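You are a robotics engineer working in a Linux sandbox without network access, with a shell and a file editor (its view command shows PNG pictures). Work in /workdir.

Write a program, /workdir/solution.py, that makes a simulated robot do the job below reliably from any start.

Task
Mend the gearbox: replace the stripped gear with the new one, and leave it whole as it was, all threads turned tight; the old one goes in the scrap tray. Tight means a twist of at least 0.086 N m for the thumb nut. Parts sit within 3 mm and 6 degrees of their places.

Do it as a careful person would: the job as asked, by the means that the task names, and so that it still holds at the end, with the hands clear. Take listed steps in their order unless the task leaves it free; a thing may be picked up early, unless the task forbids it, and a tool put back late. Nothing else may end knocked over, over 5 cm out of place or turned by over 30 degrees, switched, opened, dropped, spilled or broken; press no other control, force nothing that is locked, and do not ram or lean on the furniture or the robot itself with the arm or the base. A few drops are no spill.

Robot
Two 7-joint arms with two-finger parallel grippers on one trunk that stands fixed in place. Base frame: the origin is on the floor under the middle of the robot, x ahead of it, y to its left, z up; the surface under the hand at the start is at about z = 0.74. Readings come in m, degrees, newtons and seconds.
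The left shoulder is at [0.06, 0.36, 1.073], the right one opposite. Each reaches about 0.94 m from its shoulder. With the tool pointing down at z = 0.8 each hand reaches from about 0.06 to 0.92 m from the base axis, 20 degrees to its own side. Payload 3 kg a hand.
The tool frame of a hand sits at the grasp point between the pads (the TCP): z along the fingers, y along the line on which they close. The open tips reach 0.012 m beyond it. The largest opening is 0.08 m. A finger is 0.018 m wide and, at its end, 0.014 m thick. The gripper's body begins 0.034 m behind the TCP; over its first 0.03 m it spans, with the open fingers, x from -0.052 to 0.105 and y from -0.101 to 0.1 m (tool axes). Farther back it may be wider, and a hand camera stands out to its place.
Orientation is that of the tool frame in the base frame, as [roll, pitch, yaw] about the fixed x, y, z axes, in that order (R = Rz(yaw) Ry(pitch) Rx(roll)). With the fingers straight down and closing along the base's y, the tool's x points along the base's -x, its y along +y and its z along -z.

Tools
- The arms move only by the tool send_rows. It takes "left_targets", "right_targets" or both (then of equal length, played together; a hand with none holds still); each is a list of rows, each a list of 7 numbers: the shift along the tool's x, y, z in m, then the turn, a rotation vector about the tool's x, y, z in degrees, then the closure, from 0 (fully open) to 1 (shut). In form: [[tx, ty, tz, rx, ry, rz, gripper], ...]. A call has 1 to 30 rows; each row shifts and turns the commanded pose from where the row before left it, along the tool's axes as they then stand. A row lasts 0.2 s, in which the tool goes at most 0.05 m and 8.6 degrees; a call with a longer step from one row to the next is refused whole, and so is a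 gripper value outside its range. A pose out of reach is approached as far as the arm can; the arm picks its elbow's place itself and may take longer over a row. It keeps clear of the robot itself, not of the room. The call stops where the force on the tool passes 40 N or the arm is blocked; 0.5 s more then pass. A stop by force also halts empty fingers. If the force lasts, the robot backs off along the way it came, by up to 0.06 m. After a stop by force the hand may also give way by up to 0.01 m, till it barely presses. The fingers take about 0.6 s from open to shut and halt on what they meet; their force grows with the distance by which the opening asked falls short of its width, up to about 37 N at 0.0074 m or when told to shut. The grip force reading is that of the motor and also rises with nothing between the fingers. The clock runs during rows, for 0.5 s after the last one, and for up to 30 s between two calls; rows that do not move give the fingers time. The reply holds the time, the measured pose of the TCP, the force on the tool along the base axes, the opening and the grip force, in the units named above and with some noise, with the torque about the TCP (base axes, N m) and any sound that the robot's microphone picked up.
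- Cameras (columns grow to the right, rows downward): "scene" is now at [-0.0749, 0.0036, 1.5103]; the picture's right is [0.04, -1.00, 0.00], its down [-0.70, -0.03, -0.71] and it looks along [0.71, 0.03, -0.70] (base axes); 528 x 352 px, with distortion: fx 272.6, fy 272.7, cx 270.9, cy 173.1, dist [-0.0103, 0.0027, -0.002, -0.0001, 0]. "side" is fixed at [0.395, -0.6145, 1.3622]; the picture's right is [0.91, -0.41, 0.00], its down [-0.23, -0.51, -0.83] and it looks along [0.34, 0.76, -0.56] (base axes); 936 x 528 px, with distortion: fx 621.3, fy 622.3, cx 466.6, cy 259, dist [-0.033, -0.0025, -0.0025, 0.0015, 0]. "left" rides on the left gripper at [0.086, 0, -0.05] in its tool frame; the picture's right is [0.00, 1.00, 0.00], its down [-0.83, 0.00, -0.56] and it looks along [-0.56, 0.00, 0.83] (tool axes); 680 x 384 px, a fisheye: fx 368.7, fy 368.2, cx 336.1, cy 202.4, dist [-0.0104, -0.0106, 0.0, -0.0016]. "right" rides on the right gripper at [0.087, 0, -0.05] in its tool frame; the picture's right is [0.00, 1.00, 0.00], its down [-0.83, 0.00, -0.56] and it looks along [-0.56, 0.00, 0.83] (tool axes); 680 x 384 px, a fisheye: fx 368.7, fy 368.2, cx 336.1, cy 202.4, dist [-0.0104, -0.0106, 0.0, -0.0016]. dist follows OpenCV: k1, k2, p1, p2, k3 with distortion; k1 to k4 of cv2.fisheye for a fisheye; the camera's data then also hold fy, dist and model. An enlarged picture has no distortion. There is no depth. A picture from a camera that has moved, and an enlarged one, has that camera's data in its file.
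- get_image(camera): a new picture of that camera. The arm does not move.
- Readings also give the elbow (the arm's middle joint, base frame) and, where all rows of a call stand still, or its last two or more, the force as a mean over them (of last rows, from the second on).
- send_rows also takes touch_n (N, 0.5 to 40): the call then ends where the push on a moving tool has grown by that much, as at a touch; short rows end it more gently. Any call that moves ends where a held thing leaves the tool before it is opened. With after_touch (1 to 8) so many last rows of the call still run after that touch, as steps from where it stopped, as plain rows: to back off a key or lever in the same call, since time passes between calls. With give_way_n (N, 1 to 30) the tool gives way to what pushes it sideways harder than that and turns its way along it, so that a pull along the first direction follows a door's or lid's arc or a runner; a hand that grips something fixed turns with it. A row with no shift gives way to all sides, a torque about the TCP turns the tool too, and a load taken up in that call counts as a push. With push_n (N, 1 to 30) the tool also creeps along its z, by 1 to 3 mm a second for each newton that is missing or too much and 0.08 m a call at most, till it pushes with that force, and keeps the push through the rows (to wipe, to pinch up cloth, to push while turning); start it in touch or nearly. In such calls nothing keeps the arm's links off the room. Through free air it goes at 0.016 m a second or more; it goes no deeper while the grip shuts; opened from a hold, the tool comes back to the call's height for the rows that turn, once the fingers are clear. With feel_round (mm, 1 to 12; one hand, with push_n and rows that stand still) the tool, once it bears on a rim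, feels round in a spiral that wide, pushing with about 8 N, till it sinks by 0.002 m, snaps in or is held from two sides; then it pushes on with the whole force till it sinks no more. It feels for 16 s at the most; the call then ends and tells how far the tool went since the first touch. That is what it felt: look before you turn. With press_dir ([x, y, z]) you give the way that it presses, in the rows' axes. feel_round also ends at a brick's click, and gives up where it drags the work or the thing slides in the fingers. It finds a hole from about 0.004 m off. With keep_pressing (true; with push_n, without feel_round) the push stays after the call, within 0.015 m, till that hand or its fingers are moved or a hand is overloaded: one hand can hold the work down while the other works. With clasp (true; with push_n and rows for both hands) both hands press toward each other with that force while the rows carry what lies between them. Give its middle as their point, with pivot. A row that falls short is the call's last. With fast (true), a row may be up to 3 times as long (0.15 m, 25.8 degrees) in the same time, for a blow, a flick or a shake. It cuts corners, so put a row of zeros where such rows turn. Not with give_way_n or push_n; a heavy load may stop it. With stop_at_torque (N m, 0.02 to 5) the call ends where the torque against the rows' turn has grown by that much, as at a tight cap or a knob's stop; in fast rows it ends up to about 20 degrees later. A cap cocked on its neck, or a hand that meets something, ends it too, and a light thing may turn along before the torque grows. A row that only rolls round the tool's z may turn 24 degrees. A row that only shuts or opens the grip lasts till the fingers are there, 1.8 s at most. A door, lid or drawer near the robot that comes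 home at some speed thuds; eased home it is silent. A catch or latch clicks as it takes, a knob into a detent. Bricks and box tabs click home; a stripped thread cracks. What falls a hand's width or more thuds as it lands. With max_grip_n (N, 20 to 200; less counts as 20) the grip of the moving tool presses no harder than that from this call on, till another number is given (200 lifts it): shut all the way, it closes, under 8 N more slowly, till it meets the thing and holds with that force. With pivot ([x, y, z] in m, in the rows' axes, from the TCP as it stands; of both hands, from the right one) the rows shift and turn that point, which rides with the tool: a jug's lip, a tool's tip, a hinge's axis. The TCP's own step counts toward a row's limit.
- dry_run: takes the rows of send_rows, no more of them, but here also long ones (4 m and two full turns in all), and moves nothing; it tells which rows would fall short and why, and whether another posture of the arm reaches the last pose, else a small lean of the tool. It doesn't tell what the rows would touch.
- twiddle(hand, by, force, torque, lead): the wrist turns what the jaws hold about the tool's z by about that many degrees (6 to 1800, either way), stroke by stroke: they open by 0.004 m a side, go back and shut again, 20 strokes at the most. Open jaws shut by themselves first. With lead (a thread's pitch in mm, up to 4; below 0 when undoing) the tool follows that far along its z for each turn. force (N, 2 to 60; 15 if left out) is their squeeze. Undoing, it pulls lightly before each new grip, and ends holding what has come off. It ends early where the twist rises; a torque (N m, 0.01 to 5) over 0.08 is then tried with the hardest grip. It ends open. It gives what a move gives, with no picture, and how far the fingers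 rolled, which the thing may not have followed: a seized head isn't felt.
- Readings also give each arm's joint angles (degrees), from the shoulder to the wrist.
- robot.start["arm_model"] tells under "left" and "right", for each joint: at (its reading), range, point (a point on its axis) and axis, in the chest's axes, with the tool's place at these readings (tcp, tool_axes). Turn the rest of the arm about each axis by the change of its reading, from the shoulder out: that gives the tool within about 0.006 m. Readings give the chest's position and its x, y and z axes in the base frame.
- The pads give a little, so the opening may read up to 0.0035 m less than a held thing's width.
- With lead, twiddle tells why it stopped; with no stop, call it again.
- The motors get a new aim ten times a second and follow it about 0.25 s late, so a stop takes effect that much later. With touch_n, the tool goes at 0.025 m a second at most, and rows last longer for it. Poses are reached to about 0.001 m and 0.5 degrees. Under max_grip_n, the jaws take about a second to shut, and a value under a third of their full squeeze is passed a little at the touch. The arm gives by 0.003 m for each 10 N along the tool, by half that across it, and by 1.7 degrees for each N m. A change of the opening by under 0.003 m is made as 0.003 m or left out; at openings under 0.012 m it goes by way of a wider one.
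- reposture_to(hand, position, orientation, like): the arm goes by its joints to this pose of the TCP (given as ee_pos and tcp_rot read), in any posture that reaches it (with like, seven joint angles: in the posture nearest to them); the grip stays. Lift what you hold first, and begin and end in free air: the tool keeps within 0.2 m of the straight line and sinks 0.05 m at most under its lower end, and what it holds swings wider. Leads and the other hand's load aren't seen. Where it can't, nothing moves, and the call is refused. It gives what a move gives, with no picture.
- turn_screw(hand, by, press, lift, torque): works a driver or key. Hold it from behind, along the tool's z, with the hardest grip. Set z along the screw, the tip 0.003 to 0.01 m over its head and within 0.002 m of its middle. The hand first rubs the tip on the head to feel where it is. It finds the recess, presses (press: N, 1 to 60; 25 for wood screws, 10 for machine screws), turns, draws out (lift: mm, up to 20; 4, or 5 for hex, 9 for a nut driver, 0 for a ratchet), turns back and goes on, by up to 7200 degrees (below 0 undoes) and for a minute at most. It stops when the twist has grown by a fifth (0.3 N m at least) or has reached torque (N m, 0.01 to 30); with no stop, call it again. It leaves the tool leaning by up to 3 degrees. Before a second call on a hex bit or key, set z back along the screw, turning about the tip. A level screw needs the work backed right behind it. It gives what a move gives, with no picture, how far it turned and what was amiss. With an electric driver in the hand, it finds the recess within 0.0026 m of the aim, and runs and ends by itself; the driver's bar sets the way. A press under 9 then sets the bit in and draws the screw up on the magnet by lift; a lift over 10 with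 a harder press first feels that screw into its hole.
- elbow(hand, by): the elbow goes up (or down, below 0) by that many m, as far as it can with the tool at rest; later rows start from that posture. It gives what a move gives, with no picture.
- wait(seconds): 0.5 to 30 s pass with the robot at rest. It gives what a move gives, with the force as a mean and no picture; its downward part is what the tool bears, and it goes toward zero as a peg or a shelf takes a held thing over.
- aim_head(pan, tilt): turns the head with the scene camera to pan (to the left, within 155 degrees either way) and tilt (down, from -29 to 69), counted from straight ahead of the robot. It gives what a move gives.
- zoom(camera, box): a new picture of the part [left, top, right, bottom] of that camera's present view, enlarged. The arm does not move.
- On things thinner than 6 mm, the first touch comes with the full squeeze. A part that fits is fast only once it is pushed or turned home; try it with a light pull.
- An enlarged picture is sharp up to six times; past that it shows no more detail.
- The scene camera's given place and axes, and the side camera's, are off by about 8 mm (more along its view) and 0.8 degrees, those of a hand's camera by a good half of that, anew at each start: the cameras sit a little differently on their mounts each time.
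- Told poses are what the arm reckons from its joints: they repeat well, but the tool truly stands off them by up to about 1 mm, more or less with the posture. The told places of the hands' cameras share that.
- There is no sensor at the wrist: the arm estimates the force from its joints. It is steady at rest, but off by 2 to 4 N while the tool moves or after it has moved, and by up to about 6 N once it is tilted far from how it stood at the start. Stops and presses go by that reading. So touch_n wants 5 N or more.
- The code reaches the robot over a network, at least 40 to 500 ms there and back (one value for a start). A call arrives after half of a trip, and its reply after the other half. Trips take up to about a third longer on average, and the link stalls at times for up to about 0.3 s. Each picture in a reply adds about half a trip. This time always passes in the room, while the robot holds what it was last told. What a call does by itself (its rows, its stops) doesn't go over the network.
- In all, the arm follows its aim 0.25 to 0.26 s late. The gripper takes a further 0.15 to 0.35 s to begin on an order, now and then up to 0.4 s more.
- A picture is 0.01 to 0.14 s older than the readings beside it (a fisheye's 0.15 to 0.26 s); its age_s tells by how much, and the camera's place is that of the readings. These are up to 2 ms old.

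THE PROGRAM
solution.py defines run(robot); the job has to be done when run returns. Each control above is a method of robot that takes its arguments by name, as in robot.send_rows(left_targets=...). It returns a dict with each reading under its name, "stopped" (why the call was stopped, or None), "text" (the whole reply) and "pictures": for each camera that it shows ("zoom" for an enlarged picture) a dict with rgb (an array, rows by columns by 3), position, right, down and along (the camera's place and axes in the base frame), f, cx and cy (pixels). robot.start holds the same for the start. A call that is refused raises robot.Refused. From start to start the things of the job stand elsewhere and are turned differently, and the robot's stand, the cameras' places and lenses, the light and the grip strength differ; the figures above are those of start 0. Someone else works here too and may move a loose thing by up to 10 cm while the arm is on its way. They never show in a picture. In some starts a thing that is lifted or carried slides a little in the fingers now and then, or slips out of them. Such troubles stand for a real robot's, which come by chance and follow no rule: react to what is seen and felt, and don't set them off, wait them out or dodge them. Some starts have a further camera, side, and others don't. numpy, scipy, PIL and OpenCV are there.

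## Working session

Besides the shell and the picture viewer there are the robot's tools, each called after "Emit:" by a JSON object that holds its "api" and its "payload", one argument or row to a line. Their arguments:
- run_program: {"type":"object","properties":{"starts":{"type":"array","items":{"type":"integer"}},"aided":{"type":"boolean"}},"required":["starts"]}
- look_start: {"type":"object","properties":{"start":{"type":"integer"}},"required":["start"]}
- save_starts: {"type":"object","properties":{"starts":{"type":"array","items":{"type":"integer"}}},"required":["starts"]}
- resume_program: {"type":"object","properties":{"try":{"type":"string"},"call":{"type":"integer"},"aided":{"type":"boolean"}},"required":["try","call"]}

Start 0 reads:
time_s: 0.0
left_ee_pos: [0.6059, 0.2731, 1.1109]
left_tcp_rot: [-180.0, 0.0, -180.0]
left_contact_force: [0.0, 0.0, 0.0]
left_ft_torque: [0.0, 0.0, 0.0]
left_opening: 0.08
left_grasp_force: 0.1
left_joint angles: [6.6, -0.7, 2.4, 113.4, 0.0, 67.3, 9.1]
left_elbow: [0.138, 0.347, 1.39]
right_ee_pos: [0.5437, -0.1964, 1.1228]
right_tcp_rot: [180.0, 0.0, -180.0]
right_contact_force: [0.0, 0.0, 0.0]
right_ft_torque: [0.0, 0.0, 0.0]
right_opening: 0.08
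right_grasp_force: 0.2
right_joint angles: [12.7, -8.4, 5.7, 120.5, 0.9, 67.9, 18.0]
right_elbow: [0.0921, -0.3439, 1.3981]
chest position: [0.0, -0.0, 1.0729]
chest axes: [[1.0, 0.0, 0.0], [0.0, 1.0, 0.0], [0.0, 0.0, 1.0]]
head pan, tilt: [2.3, 44.6]
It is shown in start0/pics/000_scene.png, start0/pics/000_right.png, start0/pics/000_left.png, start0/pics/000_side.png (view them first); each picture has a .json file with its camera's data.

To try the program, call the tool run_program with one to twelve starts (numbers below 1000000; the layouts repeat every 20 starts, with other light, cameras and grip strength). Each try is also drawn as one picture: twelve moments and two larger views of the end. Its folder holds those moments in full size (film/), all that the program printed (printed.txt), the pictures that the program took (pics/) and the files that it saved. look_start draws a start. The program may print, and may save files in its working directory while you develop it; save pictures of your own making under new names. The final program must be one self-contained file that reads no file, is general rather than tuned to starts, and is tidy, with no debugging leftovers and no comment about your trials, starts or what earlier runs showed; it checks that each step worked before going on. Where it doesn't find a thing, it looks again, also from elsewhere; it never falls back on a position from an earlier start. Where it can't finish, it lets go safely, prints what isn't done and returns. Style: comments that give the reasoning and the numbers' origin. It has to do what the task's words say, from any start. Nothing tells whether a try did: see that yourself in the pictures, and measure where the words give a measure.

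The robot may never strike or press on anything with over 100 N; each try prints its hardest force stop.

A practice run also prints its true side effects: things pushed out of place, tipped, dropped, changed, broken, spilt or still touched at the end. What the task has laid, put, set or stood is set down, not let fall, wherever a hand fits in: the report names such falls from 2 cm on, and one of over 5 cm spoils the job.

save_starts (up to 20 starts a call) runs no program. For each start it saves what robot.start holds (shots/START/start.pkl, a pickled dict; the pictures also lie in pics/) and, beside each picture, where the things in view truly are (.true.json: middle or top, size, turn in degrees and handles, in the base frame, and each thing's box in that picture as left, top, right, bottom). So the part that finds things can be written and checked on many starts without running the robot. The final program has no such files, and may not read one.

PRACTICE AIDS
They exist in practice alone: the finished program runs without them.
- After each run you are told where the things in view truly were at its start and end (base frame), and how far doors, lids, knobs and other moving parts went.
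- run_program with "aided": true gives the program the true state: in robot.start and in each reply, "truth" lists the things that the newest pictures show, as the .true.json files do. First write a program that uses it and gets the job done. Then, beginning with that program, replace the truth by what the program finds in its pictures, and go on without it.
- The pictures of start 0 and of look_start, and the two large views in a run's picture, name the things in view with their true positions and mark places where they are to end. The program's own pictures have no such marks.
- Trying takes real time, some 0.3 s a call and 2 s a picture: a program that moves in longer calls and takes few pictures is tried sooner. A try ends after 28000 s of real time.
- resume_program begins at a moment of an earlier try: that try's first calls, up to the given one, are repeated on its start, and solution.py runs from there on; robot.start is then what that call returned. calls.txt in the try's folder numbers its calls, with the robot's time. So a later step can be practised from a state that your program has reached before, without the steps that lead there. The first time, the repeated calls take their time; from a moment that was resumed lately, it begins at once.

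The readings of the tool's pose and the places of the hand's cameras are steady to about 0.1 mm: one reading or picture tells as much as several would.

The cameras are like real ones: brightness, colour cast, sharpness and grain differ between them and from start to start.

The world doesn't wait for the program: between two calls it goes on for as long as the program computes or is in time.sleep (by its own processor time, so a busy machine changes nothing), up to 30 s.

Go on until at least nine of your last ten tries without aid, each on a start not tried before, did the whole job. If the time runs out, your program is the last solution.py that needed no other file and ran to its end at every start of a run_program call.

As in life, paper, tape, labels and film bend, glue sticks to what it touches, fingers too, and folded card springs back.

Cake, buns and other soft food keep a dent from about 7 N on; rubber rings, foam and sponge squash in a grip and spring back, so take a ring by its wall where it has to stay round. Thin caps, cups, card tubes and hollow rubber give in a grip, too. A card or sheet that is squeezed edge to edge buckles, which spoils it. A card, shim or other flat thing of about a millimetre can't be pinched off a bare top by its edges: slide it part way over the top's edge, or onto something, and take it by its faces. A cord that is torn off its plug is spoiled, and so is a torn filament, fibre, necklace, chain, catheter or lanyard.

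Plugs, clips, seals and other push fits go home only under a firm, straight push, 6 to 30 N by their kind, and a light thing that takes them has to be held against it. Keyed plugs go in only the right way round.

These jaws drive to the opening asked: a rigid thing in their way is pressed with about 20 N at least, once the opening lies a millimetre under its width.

```bash
cd /workdir; ls -laR . | head -50; cat start0/pics/*.json; nproc; python3 -V
```

```text
.:
total 16
drwxr-xr-x  4 agent agent 4096 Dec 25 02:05 .
drwxr-xr-x 22 root  root  4096 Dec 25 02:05 ..
drwxr-xr-x  2 agent agent 4096 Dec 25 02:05 pics
drwxr-xr-x  3 agent agent 4096 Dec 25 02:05 start0

./pics:
total 8
drwxr-xr-x 2 agent agent 4096 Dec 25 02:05 .
drwxr-xr-x 4 agent agent 4096 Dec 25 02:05 ..

./start0:
total 12
drwxr-xr-x 3 agent agent 4096 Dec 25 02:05 .
drwxr-xr-x 4 agent agent 4096 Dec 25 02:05 ..
drwxr-xr-x 2 agent agent 4096 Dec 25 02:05 pics

./start0/pics:
total 1724
drwxr-xr-x 2 agent agent   4096 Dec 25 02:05 .
drwxr-xr-x 3 agent agent   4096 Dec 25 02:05 ..
-rw-r--r-- 1 agent agent    269 Jan  1  1970 000_left.json
-rw-r--r-- 1 agent agent 342448 Jan  1  1970 000_left.png
-rw-r--r-- 1 agent agent    269 Jan  1  1970 000_right.json
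-rw-r--r-- 1 agent agent 396779 Jan  1  1970 000_right.png
-rw-r--r-- 1 agent agent    277 Jan  1  1970 000_scene.json
-rw-r--r-- 1 agent agent 294980 Jan  1  1970 000_scene.png
-rw-r--r-- 1 agent agent    276 Jan  1  1970 000_side.json
-rw-r--r-- 1 agent agent 700211 Jan  1  1970 000_side.png
{"position": [0.519, 0.2732, 1.1603], "right": [-0.0014, 1.0, 0.0009], "down": [0.8275, 0.0006, 0.5615], "along": [0.5615, 0.0016, -0.8275], "f": 368.7, "cx": 336.1, "cy": 202.4, "fy": 368.2, "dist": [-0.0104, -0.0106, 0.0, -0.0016], "model": "fisheye", "age_s": 0.224}{"position": [0.4567, -0.1963, 1.1727], "right": [-0.001, 1.0, 0.0004], "down": [0.8271, 0.0006, 0.5622], "along": [0.5622, 0.001, -0.8271], "f": 368.7, "cx": 336.1, "cy": 202.4, "fy": 368.2, "dist": [-0.0104, -0.0106, 0.0, -0.0016], "model": "fisheye", "age_s": 0.243}{"position": [-0.0749, 0.0036, 1.5103], "right": [0.0399, -0.9992, 0.0], "down": [-0.7011, -0.028, -0.7125], "along": [0.7119, 0.0284, -0.7017], "f": 272.6, "cx": 270.9, "cy": 173.1, "fy": 272.7, "dist": [-0.0103, 0.0027, -0.002, -0.0001, 0], "model": "radial", "age_s": 0.055}{"position": [0.395, -0.6145, 1.3622], "right": [0.9129, -0.4081, 0.0], "down": [-0.229, -0.5122, -0.8278], "along": [0.3378, 0.7557, -0.5611], "f": 621.3, "cx": 466.6, "cy": 259.0, "fy": 622.3, "dist": [-0.033, -0.0025, -0.0025, 0.0015, 0], "model": "radial", "age_s": 0.024}2
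Python 3.13.15
```

View /workdir/start0/pics/000_scene.png

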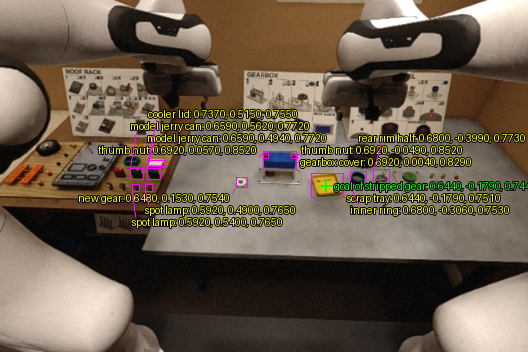

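View /workdir/start0/pics/000_right.png

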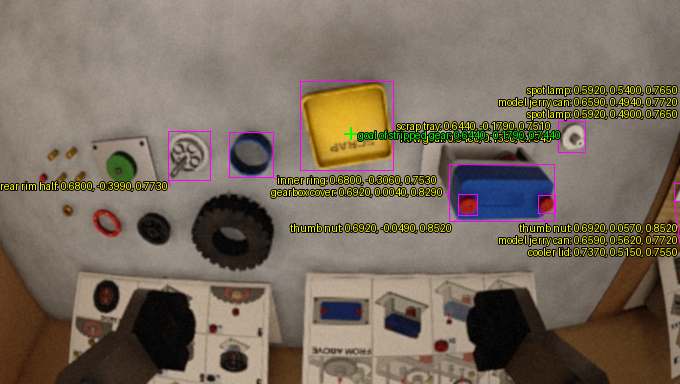

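View /workdir/start0/pics/000_left.png

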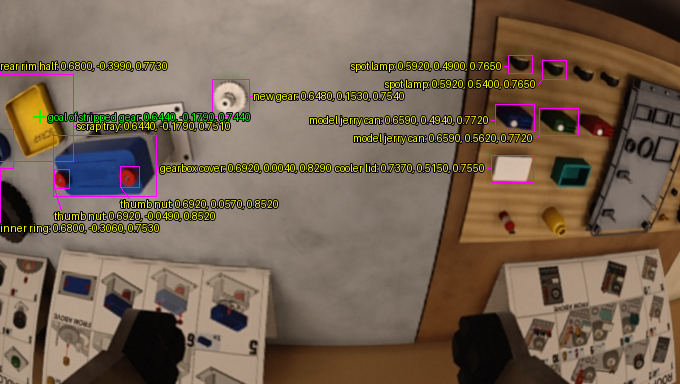

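View /workdir/start0/pics/000_side.png

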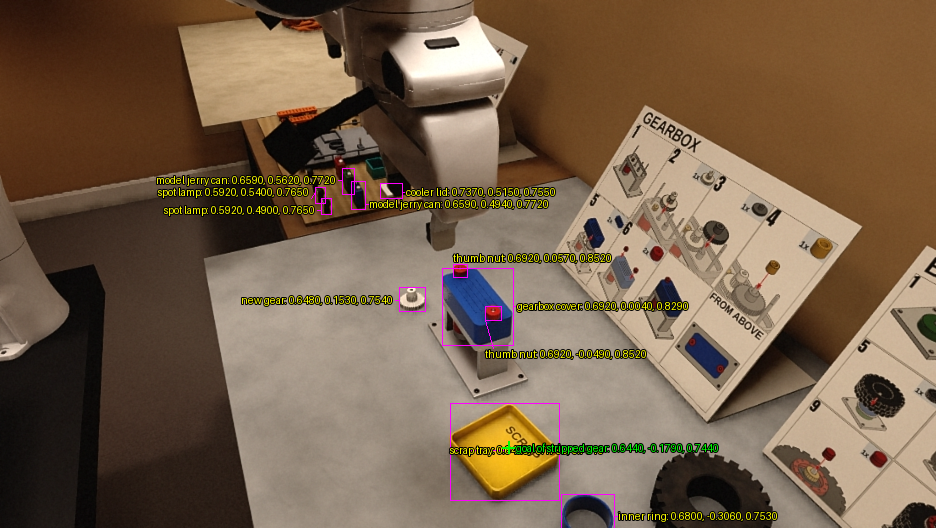

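Emit:
{"api": "save_starts", "payload": {
  "starts": [0,1,2,3,4,5,6,7,8,9,10,11,12,13,14,15,16,17,18,19]
}}

```text
shots/0: start.pkl, pics/000_scene.true.json, pics/000_right.true.json, pics/000_left.true.json, pics/000_side.true.json
shots/1: start.pkl, pics/000_scene.true.json, pics/000_right.true.json, pics/000_left.true.json, pics/000_side.true.json
shots/2: start.pkl, pics/000_scene.true.json, pics/000_right.true.json, pics/000_left.true.json, pics/000_side.true.json
shots/3: start.pkl, pics/000_scene.true.json, pics/000_right.true.json, pics/000_left.true.json, pics/000_side.true.json
shots/4: start.pkl, pics/000_scene.true.json, pics/000_right.true.json, pics/000_left.true.json, pics/000_side.true.json
shots/5: start.pkl, pics/000_scene.true.json, pics/000_right.true.json, pics/000_left.true.json, pics/000_side.true.json
shots/6: start.pkl, pics/000_scene.true.json, pics/000_right.true.json, pics/000_left.true.json, pics/000_side.true.json
shots/7: start.pkl, pics/000_scene.true.json, pics/000_right.true.json, pics/000_left.true.json, pics/000_side.true.json
shots/8: start.pkl, pics/000_scene.true.json, pics/000_right.true.json, pics/000_left.true.json, pics/000_side.true.json
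shots/9: start.pkl, pics/000_scene.true.json, pics/000_right.true.json, pics/000_left.true.json, pics/000_side.true.json
shots/10: start.pkl, pics/000_scene.true.json, pics/000_right.true.json, pics/000_left.true.json, pics/000_side.true.json
shots/11: start.pkl, pics/000_scene.true.json, pics/000_right.true.json, pics/000_left.true.json, pics/000_side.true.json
shots/12: start.pkl, pics/000_scene.true.json, pics/000_right.true.json, pics/000_left.true.json, pics/000_side.true.json
shots/13: start.pkl, pics/000_scene.true.json, pics/000_right.true.json, pics/000_left.true.json, pics/000_side.true.json
shots/14: start.pkl, pics/000_scene.true.json, pics/000_right.true.json, pics/000_left.true.json, pics/000_side.true.json
shots/15: start.pkl, pics/000_scene.true.json, pics/000_right.true.json, pics/000_left.true.json, pics/000_side.true.json
shots/16: start.pkl, pics/000_scene.true.json, pics/000_right.true.json, pics/000_left.true.json, pics/000_side.true.json
shots/17: start.pkl, pics/000_scene.true.json, pics/000_right.true.json, pics/000_left.true.json, pics/000_side.true.json
shots/18: start.pkl, pics/000_scene.true.json, pics/000_right.true.json, pics/000_left.true.json, pics/000_side.true.json
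shots/19: start.pkl, pics/000_scene.true.json, pics/000_right.true.json, pics/000_left.true.json, pics/000_side.true.json
```

```bash
cd /workdir; ls -R shots | head -40; cat shots/0/pics/*true.json | head -150
```

```text
shots:
0
1
10
11
12
13
14
15
16
17
18
19
2
3
4
5
6
7
8
9

shots/0:
pics
start.pkl

shots/0/pics:
000_left.json
000_left.png
000_left.true.json
000_right.json
000_right.png
000_right.true.json
000_scene.json
000_scene.png
000_scene.true.json
000_side.json
000_side.png
000_side.true.json

{"time_s": 0.0, "things": [{"name": "new gear", "centre": [0.648, 0.153, 0.754], "size": [0.037, 0.037, 0.028], "yaw": 41.0, "tilt": 0, "foot_top_z": [0.74, 0.768], "box": [212, 79, 249, 116]}, {"name": "gearbox cover", "centre": [0.692, 0.004, 0.829], "size": [0.124, 0.056, 0.034], "yaw": -90.0, "tilt": 0, "foot_top_z": [0.812, 0.846], "box": [53, 135, 156, 196]}, {"name": "thumb nut", "centre": [0.692, 0.057, 0.852], "size": [0.018, 0.018, 0.012], "yaw": -90.0, "tilt": 0, "foot_top_z": [0.846, 0.858], "box": [120, 166, 139, 187]}, {"name": "thumb nut", "centre": [0.692, -0.049, 0.852], "size": [0.018, 0.018, 0.012], "yaw": -90.0, "tilt": 0, "foot_top_z": [0.846, 0.858], "box": [54, 169, 69, 188]}, {"name": "scrap tray", "top": [0.644, -0.179, 0.744], "size": [0.09, 0.09], "yaw": 100.0}, {"name": "scrap tray", "centre": [0.644, -0.179, 0.751], "size": [0.1, 0.1, 0.022], "yaw": -80.0, "tilt": 0, "foot_top_z": [0.74, 0.762], "box": [-1, 74, 73, 161]}, {"name": "spot lamp", "centre": [0.592, 0.49, 0.765], "size": [0.022, 0.016, 0.032], "yaw": -90.0, "tilt": 0, "foot_top_z": [0.749, 0.781], "box": [508, 55, 532, 73]}, {"name": "model jerry can", "centre": [0.659, 0.494, 0.772], "size": [0.035, 0.017, 0.047], "yaw": -90.0, "tilt": 0, "foot_top_z": [0.749, 0.796], "box": [495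, 104, 534, 131]}, {"name": "inner ring", "centre": [0.68, -0.306, 0.753], "size": [0.053, 0.053, 0.026], "yaw": -90.0, "tilt": 0, "foot_top_z": [0.74, 0.766], "box": [-17, 129, 13, 168]}, {"name": "spot lamp", "centre": [0.592, 0.54, 0.765], "size": [0.022, 0.016, 0.032], "yaw": -90.0, "tilt": 0, "foot_top_z": [0.749, 0.781], "box": [542, 60, 566, 79]}, {"name": "rear rim half", "centre": [0.68, -0.399, 0.773], "size": [0.06, 0.06, 0.066], "yaw": -90.0, "tilt": 0, "foot_top_z": [0.74, 0.806], "box": [-43, 133, -11, 169]}, {"name": "model jerry can", "centre": [0.659, 0.562, 0.772], "size": [0.035, 0.017, 0.047], "yaw": -90.0, "tilt": 0, "foot_top_z": [0.749, 0.796], "box": [539, 108, 578, 135]}, {"name": "cooler lid", "centre": [0.737, 0.515, 0.755], "size": [0.055, 0.037, 0.012], "yaw": -90.0, "tilt": 0, "foot_top_z": [0.749, 0.761], "box": [491, 155, 533, 182]}]}{"time_s": 0.0, "things": [{"name": "new gear", "centre": [0.648, 0.153, 0.754], "size": [0.037, 0.037, 0.028], "yaw": 41.0, "tilt": 0, "foot_top_z": [0.74, 0.768], "box": [558, 121, 585, 152]}, {"name": "gearbox cover", "centre": [0.692, 0.004, 0.829], "size": [0.124, 0.056, 0.034], "yaw": -90.0, "tilt": 0, "foot_top_z": [0.812, 0.846], "box": [449, 164, 554, 221]}, {"name": "thumb nut", "centre": [0.692, 0.057, 0.852], "size": [0.018, 0.018, 0.012], "yaw": -90.0, "tilt": 0, "foot_top_z": [0.846, 0.858], "box": [538, 195, 555, 213]}, {"name": "thumb nut", "centre": [0.692, -0.049, 0.852], "size": [0.018, 0.018, 0.012], "yaw": -90.0, "tilt": 0, "foot_top_z": [0.846, 0.858], "box": [458, 194, 477, 215]}, {"name": "scrap tray", "top": [0.644, -0.179, 0.744], "size": [0.09, 0.09], "yaw": 100.0}, {"name": "scrap tray", "centre": [0.644, -0.179, 0.751], "size": [0.1, 0.1, 0.022], "yaw": -80.0, "tilt": 0, "foot_top_z":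 [0.74, 0.762], "box": [300, 81, 393, 170]}, {"name": "spot lamp", "centre": [0.592, 0.49, 0.765], "size": [0.022, 0.016, 0.032], "yaw": -90.0, "tilt": 0, "foot_top_z": [0.749, 0.781], "box": [697, 124, 711, 139]}, {"name": "model jerry can", "centre": [0.659, 0.494, 0.772], "size": [0.035, 0.017, 0.047], "yaw": -90.0, "tilt": 0, "foot_top_z": [0.749, 0.796], "box": [685, 152, 708, 173]}, {"name": "inner ring", "centre": [0.68, -0.306, 0.753], "size": [0.053, 0.053, 0.026], "yaw": -90.0, "tilt": 0, "foot_top_z": [0.74, 0.766], "box": [229, 132, 273, 177]}, {"name": "spot lamp", "centre": [0.592, 0.54, 0.765], "size": [0.022, 0.016, 0.032], "yaw": -90.0, "tilt": 0, "foot_top_z": [0.749, 0.781], "box": [708, 126, 721, 141]}, {"name": "rear rim half", "centre": [0.68, -0.399, 0.773], "size": [0.06, 0.06, 0.066], "yaw": -90.0, "tilt": 0, "foot_top_z": [0.74, 0.806], "box": [168, 131, 210, 180]}, {"name": "model jerry can", "centre": [0.659, 0.562, 0.772], "size": [0.035, 0.017, 0.047], "yaw": -90.0, "tilt": 0, "foot_top_z": [0.749, 0.796], "box": [700, 155, 720, 175]}, {"name": "cooler lid", "centre": [0.737, 0.515, 0.755], "size": [0.055, 0.037, 0.012], "yaw": -90.0, "tilt": 0, "foot_top_z": [0.749, 0.761], "box": [674, 183, 694, 201]}]}{"time_s": 0.0, "things": [{"name": "new gear", "centre": [0.648, 0.153, 0.754], "size": [0.037, 0.037, 0.028], "yaw": 41.0, "tilt": 0, "foot_top_z": [0.74, 0.768], "box": [236, 177, 247, 187]}, {"name": "gearbox cover", "centre": [0.692, 0.004, 0.829], "size": [0.124, 0.056, 0.034], "yaw": -90.0, "tilt": 0, "foot_top_z": [0.812, 0.846], "box": [263, 151, 296, 169]}, {"name": "thumb nut", "centre": [0.692, 0.057, 0.852], "size": [0.018, 0.018, 0.012], "yaw": -90.0, "tilt": 0, "foot_top_z": [0.846, 0.858], "box": [263, 152, 268, 158]}, {"name":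 "thumb nut", "centre": [0.692, -0.049, 0.852], "size": [0.018, 0.018, 0.012], "yaw": -90.0, "tilt": 0, "foot_top_z": [0.846, 0.858], "box": [291, 153, 297, 158]}, {"name": "scrap tray", "top": [0.644, -0.179, 0.744], "size": [0.09, 0.09], "yaw": 100.0}, {"name": "scrap tray", "centre": [0.644, -0.179, 0.751], "size": [0.1, 0.1, 0.022], "yaw": -80.0, "tilt": 0, "foot_top_z": [0.74, 0.762], "box": [311, 173, 343, 197]}, {"name": "spot lamp", "centre": [0.592, 0.49, 0.765], "size": [0.022, 0.016, 0.032], "yaw": -90.0, "tilt": 0, "foot_top_z": [0.749, 0.781], "box": [145, 184, 152, 191]}, {"name": "model jerry can", "centre": [0.659, 0.494, 0.772], "size": [0.035, 0.017, 0.047], "yaw": -90.0, "tilt": 0, "foot_top_z": [0.749, 0.796], "box": [147, 168, 160, 179]}, {"name": "inner ring", "centre": [0.68, -0.306, 0.753], "size": [0.053, 0.053, 0.026], "yaw": -90.0, "tilt": 0, "foot_top_z": [0.74, 0.766], "box": [350, 171, 366, 186]}, {"name": "spot lamp", "centre": [0.592, 0.54, 0.765], "size": [0.022, 0.016, 0.032], "yaw": -90.0, "tilt": 0, "foot_top_z": [0.749, 0.781], "box": [132, 184, 139, 191]}, {"name": "rear rim half", "centre": [0.68, -0.399, 0.773], "size": [0.06, 0.06, 0.066], "yaw": -90.0, "tilt": 0, "foot_top_z": [0.74, 0.806], "box": [373, 169, 389, 187]}, {"name": "model jerry can", "centre": [0.659, 0.562, 0.772], "size": [0.035, 0.017, 0.047], "yaw": -90.0, "tilt": 0, "foot_top_z": [0.749, 0.796], "box": [130, 168, 143, 179]}, {"name": "cooler lid", "centre": [0.737, 0.515, 0.755], "size": [0.055, 0.037, 0.012], "yaw": -90.0, "tilt": 0, "foot_top_z": [0.749, 0.761], "box": [148, 160, 164, 166]}]}{"time_s": 0.0, "things": [{"name": "new gear", "centre": [0.648, 0.153, 0.754], "size": [0.037, 0.037, 0.028], "yaw": 41.0, "tilt": 0, "foot_top_z": [0.74, 0.768], "box":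 [399, 287, 425, 311]}, {"name": "gearbox cover", "centre": [0.692, 0.004, 0.829], "size": [0.124, 0.056, 0.034], "yaw": -90.0, "tilt": 0, "foot_top_z": [0.812, 0.846], "box": [442, 268, 513, 345]}, {"name": "thumb nut", "centre": [0.692, 0.057, 0.852], "size": [0.018, 0.018, 0.012], "yaw": -90.0, "tilt": 0, "foot_top_z": [0.846, 0.858], "box": [453, 264, 467, 277]}, {"name": "thumb nut", "centre": [0.692, -0.049, 0.852], "size": [0.018, 0.018, 0.012], "yaw": -90.0, "tilt": 0, "foot_top_z": [0.846, 0.858], "box": [485, 306, 501, 320]}, {"name": "scrap tray", "top": [0.644, -0.179, 0.744], "size": [0.09, 0.09], "yaw": 100.0}, {"name": "scrap tray", "centre": [0.644, -0.179, 0.751], "size": [0.1, 0.1, 0.022], "yaw": -80.0, "tilt": 0, "foot_top_z": [0.74, 0.762], "box": [450, 403, 559, 500]}, {"name": "spot lamp", "centre": [0.592, 0.49, 0.765], "size": [0.022, 0.016, 0.032], "yaw": -90.0, "tilt": 0, "foot_top_z": [0.749, 0.781], "box": [321, 198, 331, 214]}, {"name": "model jerry can", "centre": [0.659, 0.494, 0.772], "size": [0.035, 0.017, 0.047], "yaw": -90.0, "tilt": 0, "foot_top_z": [0.749, 0.796], "box": [351, 181, 365, 209]}, {"name": "inner ring", "centre": [0.68, -0.306, 0.753], "size": [0.053, 0.053, 0.026], "yaw": -90.0, "tilt": 0, "foot_top_z": [0.74, 0.766], "box": [561, 494, 614, 536]}, {"name": "spot lamp", "centre": [0.592, 0.54, 0.765], "size": [0.022, 0.016, 0.032], "yaw": -90.0, "tilt": 0, "foot_top_z": [0.749, 0.781], "box": [315, 187, 325, 203]}, {"name": "rear rim half", "centre": [0.68, -0.399, 0.773], "size": [0.06, 0.06, 0.066], "yaw": -90.0, "tilt": 0, "foot_top_z": [0.74, 0.806]}, {"name": "model jerry can", "centre": [0.659, 0.562, 0.772], "size": [0.035, 0.017, 0.047], "yaw": -90.0, "tilt": 0, "foot_top_z": [0.749, 0.796], "box": [342, 168, 354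, 194]}, {"name": "cooler lid", "centre": [0.737, 0.515, 0.755], "size": [0.055, 0.037, 0.012], "yaw": -90.0, "tilt": 0, "foot_top_z": [0.749, 0.761], "box": [380, 183, 402, 198]}]}
```

```bash
cd /workdir; cat > summ.py <<'E'
import json,glob,pickle,numpy as np
for s in range(20):
    st=pickle.load(open(f'shots/{s}/start.pkl','rb'))
    th={}
    for f in glob.glob(f'shots/{s}/pics/*.true.json'):
        for t in json.load(open(f))['things']:
            if 'centre' in t: th[(t['name'],tuple(t['centre']))]=t
    print('==',s,st['left_ee_pos'],st['right_ee_pos'],st['chest position'],st['head pan, tilt'], st['chest axes'][0])
    for k,t in sorted(th.items()):
        if any(w in k[0] for w in ['gear','thumb','scrap']): print('   ',t['name'],t['centre'],t['size'],t['yaw'],t['foot_top_z'])
    print('    others:',sorted(set(k[0] for k in th if not any(w in k[0] for w in ['gear','thumb','scrap']))))
st=pickle.load(open(f'shots/0/start.pkl','rb'))
for k,v in st.items():
    if k!='pictures': print(k,repr(v)[:3000])
print({k:(v if k!='rgb' else v.shape) for k,v in st['pictures']['left'].items()})
E
python3 summ.py
```

```text
== 0 [0.6059, 0.2731, 1.1109] [0.5437, -0.1964, 1.1228] [0.0, -0.0, 1.0729] [2.3, 44.6] [1.0, 0.0, 0.0]
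    gearbox cover [0.692, 0.004, 0.829] [0.124, 0.056, 0.034] -90.0 [0.812, 0.846]
    new gear [0.648, 0.153, 0.754] [0.037, 0.037, 0.028] 41.0 [0.74, 0.768]
    scrap tray [0.644, -0.179, 0.751] [0.1, 0.1, 0.022] -80.0 [0.74, 0.762]
    thumb nut [0.692, -0.049, 0.852] [0.018, 0.018, 0.012] -90.0 [0.846, 0.858]
    thumb nut [0.692, 0.057, 0.852] [0.018, 0.018, 0.012] -90.0 [0.846, 0.858]
    others: ['cooler lid', 'inner ring', 'model jerry can', 'rear rim half', 'spot lamp']
== 1 [0.5937, 0.2274, 1.1159] [0.4791, -0.3473, 1.0923] [0.0002, 0.0001, 1.0731] [-3.4, 46.9] [1.0, 0.0004, 0.0]
    gearbox cover [0.592, -0.096, 0.829] [0.124, 0.056, 0.034] -90.0 [0.812, 0.846]
    new gear [0.526, 0.13, 0.754] [0.037, 0.037, 0.028] 110.0 [0.74, 0.768]
    scrap tray [0.627, -0.258, 0.751] [0.1, 0.1, 0.022] -88.0 [0.74, 0.762]
    thumb nut [0.592, -0.149, 0.852] [0.018, 0.018, 0.012] -90.0 [0.846, 0.858]
    thumb nut [0.592, -0.043, 0.852] [0.018, 0.018, 0.012] -90.0 [0.846, 0.858]
    others: ['cooler lid', 'crawler tyre', 'inner ring', 'model fire extinguisher', 'model jerry can', 'rear rim half', 'spot lamp']
== 2 [0.6372, 0.2661, 1.0484] [0.5326, -0.3292, 1.0615] [0.0001, 0.0001, 1.0731] [0.5, 48.4] [1.0, 0.0, 0.0]
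    gearbox cover [0.592, -0.046, 0.829] [0.124, 0.056, 0.034] -90.0 [0.812, 0.846]
    new gear [0.628, 0.126, 0.754] [0.037, 0.037, 0.028] 131.0 [0.74, 0.768]
    scrap tray [0.598, -0.222, 0.751] [0.1, 0.1, 0.022] -106.0 [0.74, 0.762]
    thumb nut [0.592, -0.099, 0.852] [0.018, 0.018, 0.012] -90.0 [0.846, 0.858]
    thumb nut [0.592, 0.007, 0.852] [0.018, 0.018, 0.012] -90.0 [0.846, 0.858]
    others: ['cooler lid', 'crawler tyre', 'inner ring', 'model fire extinguisher', 'model gas bottle', 'model jerry can', 'rear rim half', 'spot lamp']
== 3 [0.5333, 0.2084, 1.1369] [0.5419, -0.2564, 1.0954] [0.0001, -0.0001, 1.0731] [-8.9, 58.9] [1.0, 0.0, 0.0]
    gearbox cover [0.592, 0.004, 0.829] [0.124, 0.056, 0.034] -90.0 [0.812, 0.846]
    gearbox leaflet [0.81, 0.055, 0.873] [0.42, 0.193, 0.265] -93.0 [0.74, 1.005]
    new gear [0.465, 0.129, 0.754] [0.037, 0.037, 0.028] 35.0 [0.74, 0.768]
    scrap tray [0.592, -0.185, 0.751] [0.1, 0.1, 0.022] -163.0 [0.74, 0.762]
    thumb nut [0.592, -0.049, 0.852] [0.018, 0.018, 0.012] -90.0 [0.846, 0.858]
    thumb nut [0.592, 0.057, 0.852] [0.018, 0.018, 0.012] -90.0 [0.846, 0.858]
    others: ['crawler tyre', 'inner ring', 'rear rim half']
== 4 [0.643, 0.2454, 1.0543] [0.5725, -0.2155, 1.0718] [-0.0, 0.0001, 1.073] [3.6, 47.8] [1.0, 0.0004, 0.0]
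    gearbox cover [0.592, 0.054, 0.829] [0.124, 0.056, 0.034] -90.0 [0.812, 0.846]
    gearbox leaflet [0.878, 0.013, 0.873] [0.42, 0.193, 0.265] -103.0 [0.74, 1.005]
    new gear [0.689, 0.104, 0.754] [0.037, 0.037, 0.028] -144.0 [0.74, 0.768]
    scrap tray [0.622, -0.145, 0.751] [0.1, 0.1, 0.022] 153.0 [0.74, 0.762]
    thumb nut [0.592, 0.001, 0.852] [0.018, 0.018, 0.012] -90.0 [0.846, 0.858]
    thumb nut [0.592, 0.107, 0.852] [0.018, 0.018, 0.012] -90.0 [0.846, 0.858]
    others: ['cooler lid', 'crawler tyre', 'front rim half', 'inner ring', 'model fire extinguisher', 'model jerry can', 'rear rim half', 'spot lamp']
== 5 [0.6151, 0.2652, 1.1397] [0.5326, -0.1446, 1.1094] [-0.0, 0.0, 1.073] [4.1, 47.5] [1.0, 0.0004, 0.0]
    gearbox cover [0.592, 0.054, 0.829] [0.124, 0.056, 0.034] -90.0 [0.812, 0.846]
    gearbox leaflet [0.821, 0.143, 0.873] [0.42, 0.193, 0.265] -93.0 [0.74, 1.005]
    new gear [0.666, 0.059, 0.754] [0.037, 0.037, 0.028] 112.0 [0.74, 0.768]
    scrap tray [0.621, -0.103, 0.751] [0.1, 0.1, 0.022] -161.0 [0.74, 0.762]
    thumb nut [0.592, 0.001, 0.852] [0.018, 0.018, 0.012] -90.0 [0.846, 0.858]
    thumb nut [0.592, 0.107, 0.852] [0.018, 0.018, 0.012] -90.0 [0.846, 0.858]
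    others: ['crawler tyre', 'inner ring', 'rear rim half']
== 6 [0.6251, 0.2635, 1.0553] [0.5248, -0.2859, 1.0558] [0.0, -0.0001, 1.0731] [-6.8, 45.6] [1.0, 0.0, 0.0]
    gearbox cover [0.592, 0.004, 0.829] [0.124, 0.056, 0.034] -90.0 [0.812, 0.846]
    gearbox leaflet [0.901, 0.042, 0.873] [0.42, 0.193, 0.265] -87.0 [0.74, 1.005]
    new gear [0.672, 0.094, 0.754] [0.037, 0.037, 0.028] 15.0 [0.74, 0.768]
    scrap tray [0.646, -0.195, 0.751] [0.1, 0.1, 0.022] -116.0 [0.74, 0.762]
    thumb nut [0.592, -0.049, 0.852] [0.018, 0.018, 0.012] -90.0 [0.846, 0.858]
    thumb nut [0.592, 0.057, 0.852] [0.018, 0.018, 0.012] -90.0 [0.846, 0.858]
    others: ['cooler lid', 'crawler tyre', 'front rim half', 'inner ring', 'model fire extinguisher', 'model jerry can', 'rear rim half', 'spot lamp']
== 7 [0.5386, 0.1772, 1.0697] [0.5512, -0.366, 1.0433] [0.0001, -0.0001, 1.0732] [-10.2, 50.7] [1.0, 0.0004, 0.0]
    gearbox cover [0.592, -0.046, 0.829] [0.124, 0.056, 0.034] -90.0 [0.812, 0.846]
    new gear [0.395, 0.009, 0.754] [0.037, 0.037, 0.028] -170.0 [0.74, 0.768]
    scrap tray [0.635, -0.208, 0.751] [0.1, 0.1, 0.022] 92.0 [0.74, 0.762]
    thumb nut [0.592, -0.099, 0.852] [0.018, 0.018, 0.012] -90.0 [0.846, 0.858]
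    thumb nut [0.592, 0.007, 0.852] [0.018, 0.018, 0.012] -90.0 [0.846, 0.858]
    others: ['bead ring', 'cooler lid', 'crawler tyre', 'front rim half', 'inner ring', 'model jerry can', 'rear rim half', 'spot lamp']
== 8 [0.4808, 0.0701, 1.0415] [0.5252, -0.4039, 1.1255] [0.0001, 0.0001, 1.0729] [-18.5, 50.5] [1.0, 0.0, 0.0]
    gearbox cover [0.592, -0.096, 0.829] [0.124, 0.056, 0.034] -90.0 [0.812, 0.846]
    new gear [0.492, -0.124, 0.754] [0.037, 0.037, 0.028] -140.0 [0.74, 0.768]
    scrap tray [0.523, -0.27, 0.751] [0.1, 0.1, 0.022] -90.0 [0.74, 0.762]
    thumb nut [0.592, -0.149, 0.852] [0.018, 0.018, 0.012] -90.0 [0.846, 0.858]
    thumb nut [0.592, -0.043, 0.852] [0.018, 0.018, 0.012] -90.0 [0.846, 0.858]
    others: ['crawler tyre', 'inner ring', 'model jerry can', 'rear rim half', 'spot lamp']
== 9 [0.5185, 0.2908, 1.1092] [0.6159, -0.1201, 1.0479] [-0.0001, -0.0001, 1.073] [-3.2, 45.5] [1.0, 0.0, 0.0]
    gearbox cover [0.742, 0.104, 0.829] [0.124, 0.056, 0.034] -90.0 [0.812, 0.846]
    gearbox leaflet [0.95, 0.089, 0.873] [0.42, 0.193, 0.265] -93.0 [0.74, 1.005]
    new gear [0.587, 0.106, 0.754] [0.037, 0.037, 0.028] 62.0 [0.74, 0.768]
    scrap tray [0.688, -0.076, 0.751] [0.1, 0.1, 0.022] -81.0 [0.74, 0.762]
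    thumb nut [0.742, 0.051, 0.852] [0.018, 0.018, 0.012] -90.0 [0.846, 0.858]
    thumb nut [0.742, 0.157, 0.852] [0.018, 0.018, 0.012] -90.0 [0.846, 0.858]
    others: ['crawler tyre', 'inner ring', 'rear rim half']
== 10 [0.5102, 0.2367, 1.0841] [0.6383, -0.2466, 1.1114] [0.0001, -0.0001, 1.073] [9.4, 47.7] [1.0, 0.0004, 0.0]
    gearbox cover [0.692, 0.054, 0.829] [0.124, 0.056, 0.034] -90.0 [0.812, 0.846]
    new gear [0.49, 0.147, 0.754] [0.037, 0.037, 0.028] -74.0 [0.74, 0.768]
    scrap tray [0.581, -0.057, 0.751] [0.1, 0.1, 0.022] -66.0 [0.74, 0.762]
    thumb nut [0.692, 0.001, 0.852] [0.018, 0.018, 0.012] -90.0 [0.846, 0.858]
    thumb nut [0.692, 0.107, 0.852] [0.018, 0.018, 0.012] -90.0 [0.846, 0.858]
    others: ['crawler tyre', 'front rim half', 'inner ring', 'rear rim half', 'spot lamp']
== 11 [0.4749, 0.3656, 1.0791] [0.4051, -0.0651, 1.0846] [0.0, 0.0, 1.0728] [8.4, 43.3] [1.0, 0.0, 0.0]
    gearbox cover [0.692, 0.104, 0.829] [0.124, 0.056, 0.034] -90.0 [0.812, 0.846]
    new gear [0.67, -0.038, 0.754] [0.037, 0.037, 0.028] -20.0 [0.74, 0.768]
    scrap tray [0.653, 0.292, 0.751] [0.1, 0.1, 0.022] 134.0 [0.74, 0.762]
    thumb nut [0.692, 0.051, 0.852] [0.018, 0.018, 0.012] -90.0 [0.846, 0.858]
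    thumb nut [0.692, 0.157, 0.852] [0.018, 0.018, 0.012] -90.0 [0.846, 0.858]
    others: ['model jerry can', 'spot lamp']
== 12 [0.6185, 0.1395, 1.1291] [0.5798, -0.2807, 1.0933] [-0.0001, 0.0001, 1.0731] [-11.1, 48.0] [1.0, 0.0, 0.0]
    gearbox cover [0.642, -0.046, 0.829] [0.124, 0.056, 0.034] -90.0 [0.812, 0.846]
    new gear [0.466, -0.108, 0.754] [0.037, 0.037, 0.028] 53.0 [0.74, 0.768]
    scrap tray [0.698, -0.22, 0.751] [0.1, 0.1, 0.022] -70.0 [0.74, 0.762]
    thumb nut [0.642, -0.099, 0.852] [0.018, 0.018, 0.012] -90.0 [0.846, 0.858]
    thumb nut [0.642, 0.007, 0.852] [0.018, 0.018, 0.012] -90.0 [0.846, 0.858]
    others: ['crawler tyre', 'inner ring', 'rear rim half']
== 13 [0.5144, 0.1742, 1.0584] [0.6334, -0.2275, 1.0438] [0.0001, -0.0001, 1.0731] [-9.3, 49.2] [1.0, 0.0004, 0.0]
    gearbox cover [0.642, 0.004, 0.829] [0.124, 0.056, 0.034] -90.0 [0.812, 0.846]
    new gear [0.743, -0.018, 0.754] [0.037, 0.037, 0.028] 64.0 [0.74, 0.768]
    scrap tray [0.514, -0.091, 0.751] [0.1, 0.1, 0.022] -89.0 [0.74, 0.762]
    thumb nut [0.642, -0.049, 0.852] [0.018, 0.018, 0.012] -90.0 [0.846, 0.858]
    thumb nut [0.642, 0.057, 0.852] [0.018, 0.018, 0.012] -90.0 [0.846, 0.858]
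    others: ['crawler tyre', 'front rim half', 'inner ring', 'model jerry can', 'rear rim half', 'spot lamp']
== 14 [0.5435, 0.2829, 1.0467] [0.6289, -0.1932, 1.1033] [-0.0001, 0.0001, 1.073] [0.9, 47.3] [1.0, 0.0004, 0.0]
    gearbox cover [0.592, 0.054, 0.829] [0.124, 0.056, 0.034] -90.0 [0.812, 0.846]
    gearbox leaflet [0.849, 0.137, 0.873] [0.42, 0.193, 0.265] -71.0 [0.74, 1.005]
    new gear [0.515, 0.241, 0.754] [0.037, 0.037, 0.028] 101.0 [0.74, 0.768]
    scrap tray [0.571, -0.108, 0.751] [0.1, 0.1, 0.022] 48.0 [0.74, 0.762]
    thumb nut [0.592, 0.001, 0.852] [0.018, 0.018, 0.012] -90.0 [0.846, 0.858]
    thumb nut [0.592, 0.107, 0.852] [0.018, 0.018, 0.012] -90.0 [0.846, 0.858]
    others: ['cooler lid', 'crawler tyre', 'front rim half', 'inner ring', 'model jerry can', 'rear rim half', 'spot lamp']
== 15 [0.484, 0.2874, 1.1319] [0.56, -0.1364, 1.1099] [0.0001, 0.0, 1.073] [3.6, 44.3] [1.0, 0.0, 0.0]
    gearbox cover [0.642, 0.054, 0.829] [0.124, 0.056, 0.034] -90.0 [0.812, 0.846]
    new gear [0.609, 0.263, 0.754] [0.037, 0.037, 0.028] 108.0 [0.74, 0.768]
    scrap tray [0.671, -0.135, 0.751] [0.1, 0.1, 0.022] -74.0 [0.74, 0.762]
    thumb nut [0.642, 0.001, 0.852] [0.018, 0.018, 0.012] -90.0 [0.846, 0.858]
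    thumb nut [0.642, 0.107, 0.852] [0.018, 0.018, 0.012] -90.0 [0.846, 0.858]
    others: ['crawler tyre', 'inner ring', 'rear rim half', 'spot lamp']
== 16 [0.4914, 0.2368, 1.0556] [0.5875, -0.1564, 1.0642] [0.0, 0.0002, 1.0731] [-0.4, 48.6] [1.0, 0.0004, 0.0]
    gearbox cover [0.592, 0.054, 0.829] [0.124, 0.056, 0.034] -90.0 [0.812, 0.846]
    gearbox leaflet [0.833, 0.151, 0.873] [0.42, 0.193, 0.265] -71.0 [0.74, 1.005]
    new gear [0.474, 0.151, 0.754] [0.037, 0.037, 0.028] 137.0 [0.74, 0.768]
    scrap tray [0.546, -0.122, 0.751] [0.1, 0.1, 0.022] -91.0 [0.74, 0.762]
    thumb nut [0.592, 0.001, 0.852] [0.018, 0.018, 0.012] -90.0 [0.846, 0.858]
    thumb nut [0.592, 0.107, 0.852] [0.018, 0.018, 0.012] -90.0 [0.846, 0.858]
    others: ['crawler tyre', 'front rim half', 'inner ring', 'model jerry can', 'rear rim half', 'spot lamp']
== 17 [0.534, 0.3102, 1.0666] [0.6253, -0.1553, 1.1196] [-0.0, 0.0, 1.073] [-3.2, 44.8] [1.0, 0.0004, 0.0]
    gearbox cover [0.642, 0.054, 0.829] [0.124, 0.056, 0.034] -90.0 [0.812, 0.846]
    new gear [0.64, 0.202, 0.754] [0.037, 0.037, 0.028] -25.0 [0.74, 0.768]
    scrap tray [0.681, -0.15, 0.751] [0.1, 0.1, 0.022] -102.0 [0.74, 0.762]
    thumb nut [0.642, 0.001, 0.852] [0.018, 0.018, 0.012] -90.0 [0.846, 0.858]
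    thumb nut [0.642, 0.107, 0.852] [0.018, 0.018, 0.012] -90.0 [0.846, 0.858]
    others: ['cooler lid', 'crawler tyre', 'inner ring', 'model jerry can', 'rear rim half', 'spot lamp']
== 18 [0.5374, 0.2389, 1.0806] [0.5913, -0.17, 1.1183] [0.0001, -0.0001, 1.073] [3.3, 43.8] [1.0, 0.0004, 0.0]
    gearbox cover [0.742, 0.004, 0.829] [0.124, 0.056, 0.034] -90.0 [0.812, 0.846]
    new gear [0.702, 0.193, 0.754] [0.037, 0.037, 0.028] 137.0 [0.74, 0.768]
    scrap tray [0.629, -0.136, 0.751] [0.1, 0.1, 0.022] -84.0 [0.74, 0.762]
    thumb nut [0.742, -0.049, 0.852] [0.018, 0.018, 0.012] -90.0 [0.846, 0.858]
    thumb nut [0.742, 0.057, 0.852] [0.018, 0.018, 0.012] -90.0 [0.846, 0.858]
    others: ['inner ring', 'model jerry can', 'spot lamp']
== 19 [0.4783, 0.259, 1.1259] [0.6136, -0.1198, 1.1038] [0.0001, 0.0001, 1.073] [5.5, 46.1] [1.0, 0.0, 0.0]
    gearbox cover [0.592, 0.054, 0.829] [0.124, 0.056, 0.034] -90.0 [0.812, 0.846]
    gearbox leaflet [0.885, 0.06, 0.873] [0.42, 0.193, 0.265] -97.0 [0.74, 1.005]
    new gear [0.555, 0.288, 0.754] [0.037, 0.037, 0.028] -160.0 [0.74, 0.768]
    scrap tray [0.64, -0.127, 0.751] [0.1, 0.1, 0.022] 147.0 [0.74, 0.762]
    thumb nut [0.592, 0.001, 0.852] [0.018, 0.018, 0.012] -90.0 [0.846, 0.858]
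    thumb nut [0.592, 0.107, 0.852] [0.018, 0.018, 0.012] -90.0 [0.846, 0.858]
    others: ['crawler tyre', 'inner ring', 'rear rim half']
stopped None
text 'time_s: 0.0\nleft_ee_pos: [0.6059, 0.2731, 1.1109]\nleft_tcp_rot: [-180.0, 0.0, -180.0]\nleft_contact_force: [0.0, 0.0, 0.0]\nleft_ft_torque: [0.0, 0.0, 0.0]\nleft_opening: 0.08\nleft_grasp_force: 0.1\nleft_joint angles: [6.6, -0.7, 2.4, 113.4, 0.0, 67.3, 9.1]\nleft_elbow: [0.138, 0.347, 1.39]\nright_ee_pos: [0.5437, -0.1964, 1.1228]\nright_tcp_rot: [180.0, 0.0, -180.0]\nright_contact_force: [0.0, 0.0, 0.0]\nright_ft_torque: [0.0, 0.0, 0.0]\nright_opening: 0.08\nright_grasp_force: 0.2\nright_joint angles: [12.7, -8.4, 5.7, 120.5, 0.9, 67.9, 18.0]\nright_elbow: [0.0921, -0.3439, 1.3981]\nchest position: [0.0, -0.0, 1.0729]\nchest axes: [[1.0, 0.0, 0.0], [0.0, 1.0, 0.0], [0.0, 0.0, 1.0]]\nhead pan, tilt: [2.3, 44.6]'
time_s 0.0
left_ee_pos [0.6059, 0.2731, 1.1109]
left_tcp_rot [-180.0, 0.0, -180.0]
left_contact_force [0.0, 0.0, 0.0]
left_ft_torque [0.0, 0.0, 0.0]
left_opening 0.08
left_grasp_force 0.1
left_joint angles [6.6, -0.7, 2.4, 113.4, 0.0, 67.3, 9.1]
left_elbow [0.138, 0.347, 1.39]
right_ee_pos [0.5437, -0.1964, 1.1228]
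right_tcp_rot [180.0, 0.0, -180.0]
right_contact_force [0.0, 0.0, 0.0]
right_ft_torque [0.0, 0.0, 0.0]
right_opening 0.08
right_grasp_force 0.2
right_joint angles [12.7, -8.4, 5.7, 120.5, 0.9, 67.9, 18.0]
right_elbow [0.0921, -0.3439, 1.3981]
chest position [0.0, -0.0, 1.0729]
chest axes [[1.0, 0.0, 0.0], [0.0, 1.0, 0.0], [0.0, 0.0, 1.0]]
head pan, tilt [2.3, 44.6]
arm_model {'left': {'at': [6.64, -0.69, 2.42, 113.38, 0.0, 67.32, 9.05], 'range': [[-164.0, 164.0], [-99.0, 99.0], [-164.0, 164.0], [6.0, 174.0], [-164.0, 164.0], [-33.0, 179.0], [-209.0, 119.0]], 'point': [[0.06, 0.36, 0.0], [0.06, 0.36, 0.0], [0.0562, 0.3604, 0.316], [0.1377, 0.3475, 0.317], [0.519, 0.2867, 0.245], [0.519, 0.2867, 0.245], [0.6059, 0.2729, 0.138]], 'axis': [[0.0, 0.0, -1.0], [0.1156, 0.9933, 0.0], [0.012, -0.0014, -0.9999], [0.1574, 0.9875, 0.0005], [-0.9111, 0.1451, 0.3857], [0.1574, 0.9875, 0.0005], [0.0, -0.0005, 1.0]], 'slides': [False, False, False, False, False, False, False], 'tcp': [0.6059, 0.273, 0.038], 'tool_axes': [[-1.0, 0.0001, 0.0], [0.0001, 1.0, 0.0005], [0.0, 0.0005, -1.0]]}, 'right': {'at': [12.68, -8.42, 5.7, 120.46, 0.87, 67.88, 18.02], 'range': [[-164.0, 164.0], [-99.0, 99.0], [-164.0, 164.0], [6.0, 174.0], [-164.0, 164.0], [-33.0, 179.0], [-209.0, 119.0]], 'point': [[0.06, -0.36, 0.0], [0.06, -0.36, 0.0], [0.0148, -0.3702, 0.3126], [0.0923, -0.3443, 0.3246], [0.4598, -0.2236, 0.2567], [0.4598, -0.2236, 0.2567], [0.5436, -0.1965, 0.1498]], 'axis': [[0.0, 0.0, 1.0], [-0.2196, 0.9756, 0.0], [-0.1429, -0.0322, 0.9892], [-0.3144, 0.9492, -0.0146], [0.8814, 0.2862, -0.3759], [-0.309, 0.9511, -0.0005], [0.0008, -0.0003, -1.0]], 'slides': [False, False, False, False, False, False, False], 'tcp': [0.5437, -0.1965, 0.0498], 'tool_axes': [[-1.0, 0.0004, -0.0008], [0.0004, 1.0, -0.0003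], [0.0008, -0.0003, -1.0]]}}
{'position': array([0.519 , 0.2732, 1.1603]), 'right': array([-1.4e-03,  1.0e+00,  9.0e-04]), 'down': array([8.275e-01, 6.000e-04, 5.615e-01]), 'along': array([ 0.5615,  0.0016, -0.8275]), 'f': 368.7, 'cx': 336.1, 'cy': 202.4, 'fy': 368.2, 'dist': array([-0.0104, -0.0106,  0.    , -0.0016]), 'model': 'fisheye', 'age_s': 0.224, 'rgb': (384, 680, 3)}
```

```bash
cd /workdir; python3 -c "
from PIL import Image
for cam,sz in (('scene',(528,352)),):
  W=Image.new('RGB',(400*5,260*4))
  for s in range(20):
    im=Image.open(f'shots/{s}/pics/000_{cam}.png').crop((130,60,430,255)).resize((400,260),Image.LANCZOS)
    W.paste(im,(400*(s%5),260*(s//5)))
  W.save('m_scene.png')
im=Image.open('shots/0/pics/000_side.png').crop((540,90,880,430)).resize((1360,1360),Image.LANCZOS); im.save('m_sheet.png')
"
```

```text
(no output)
```

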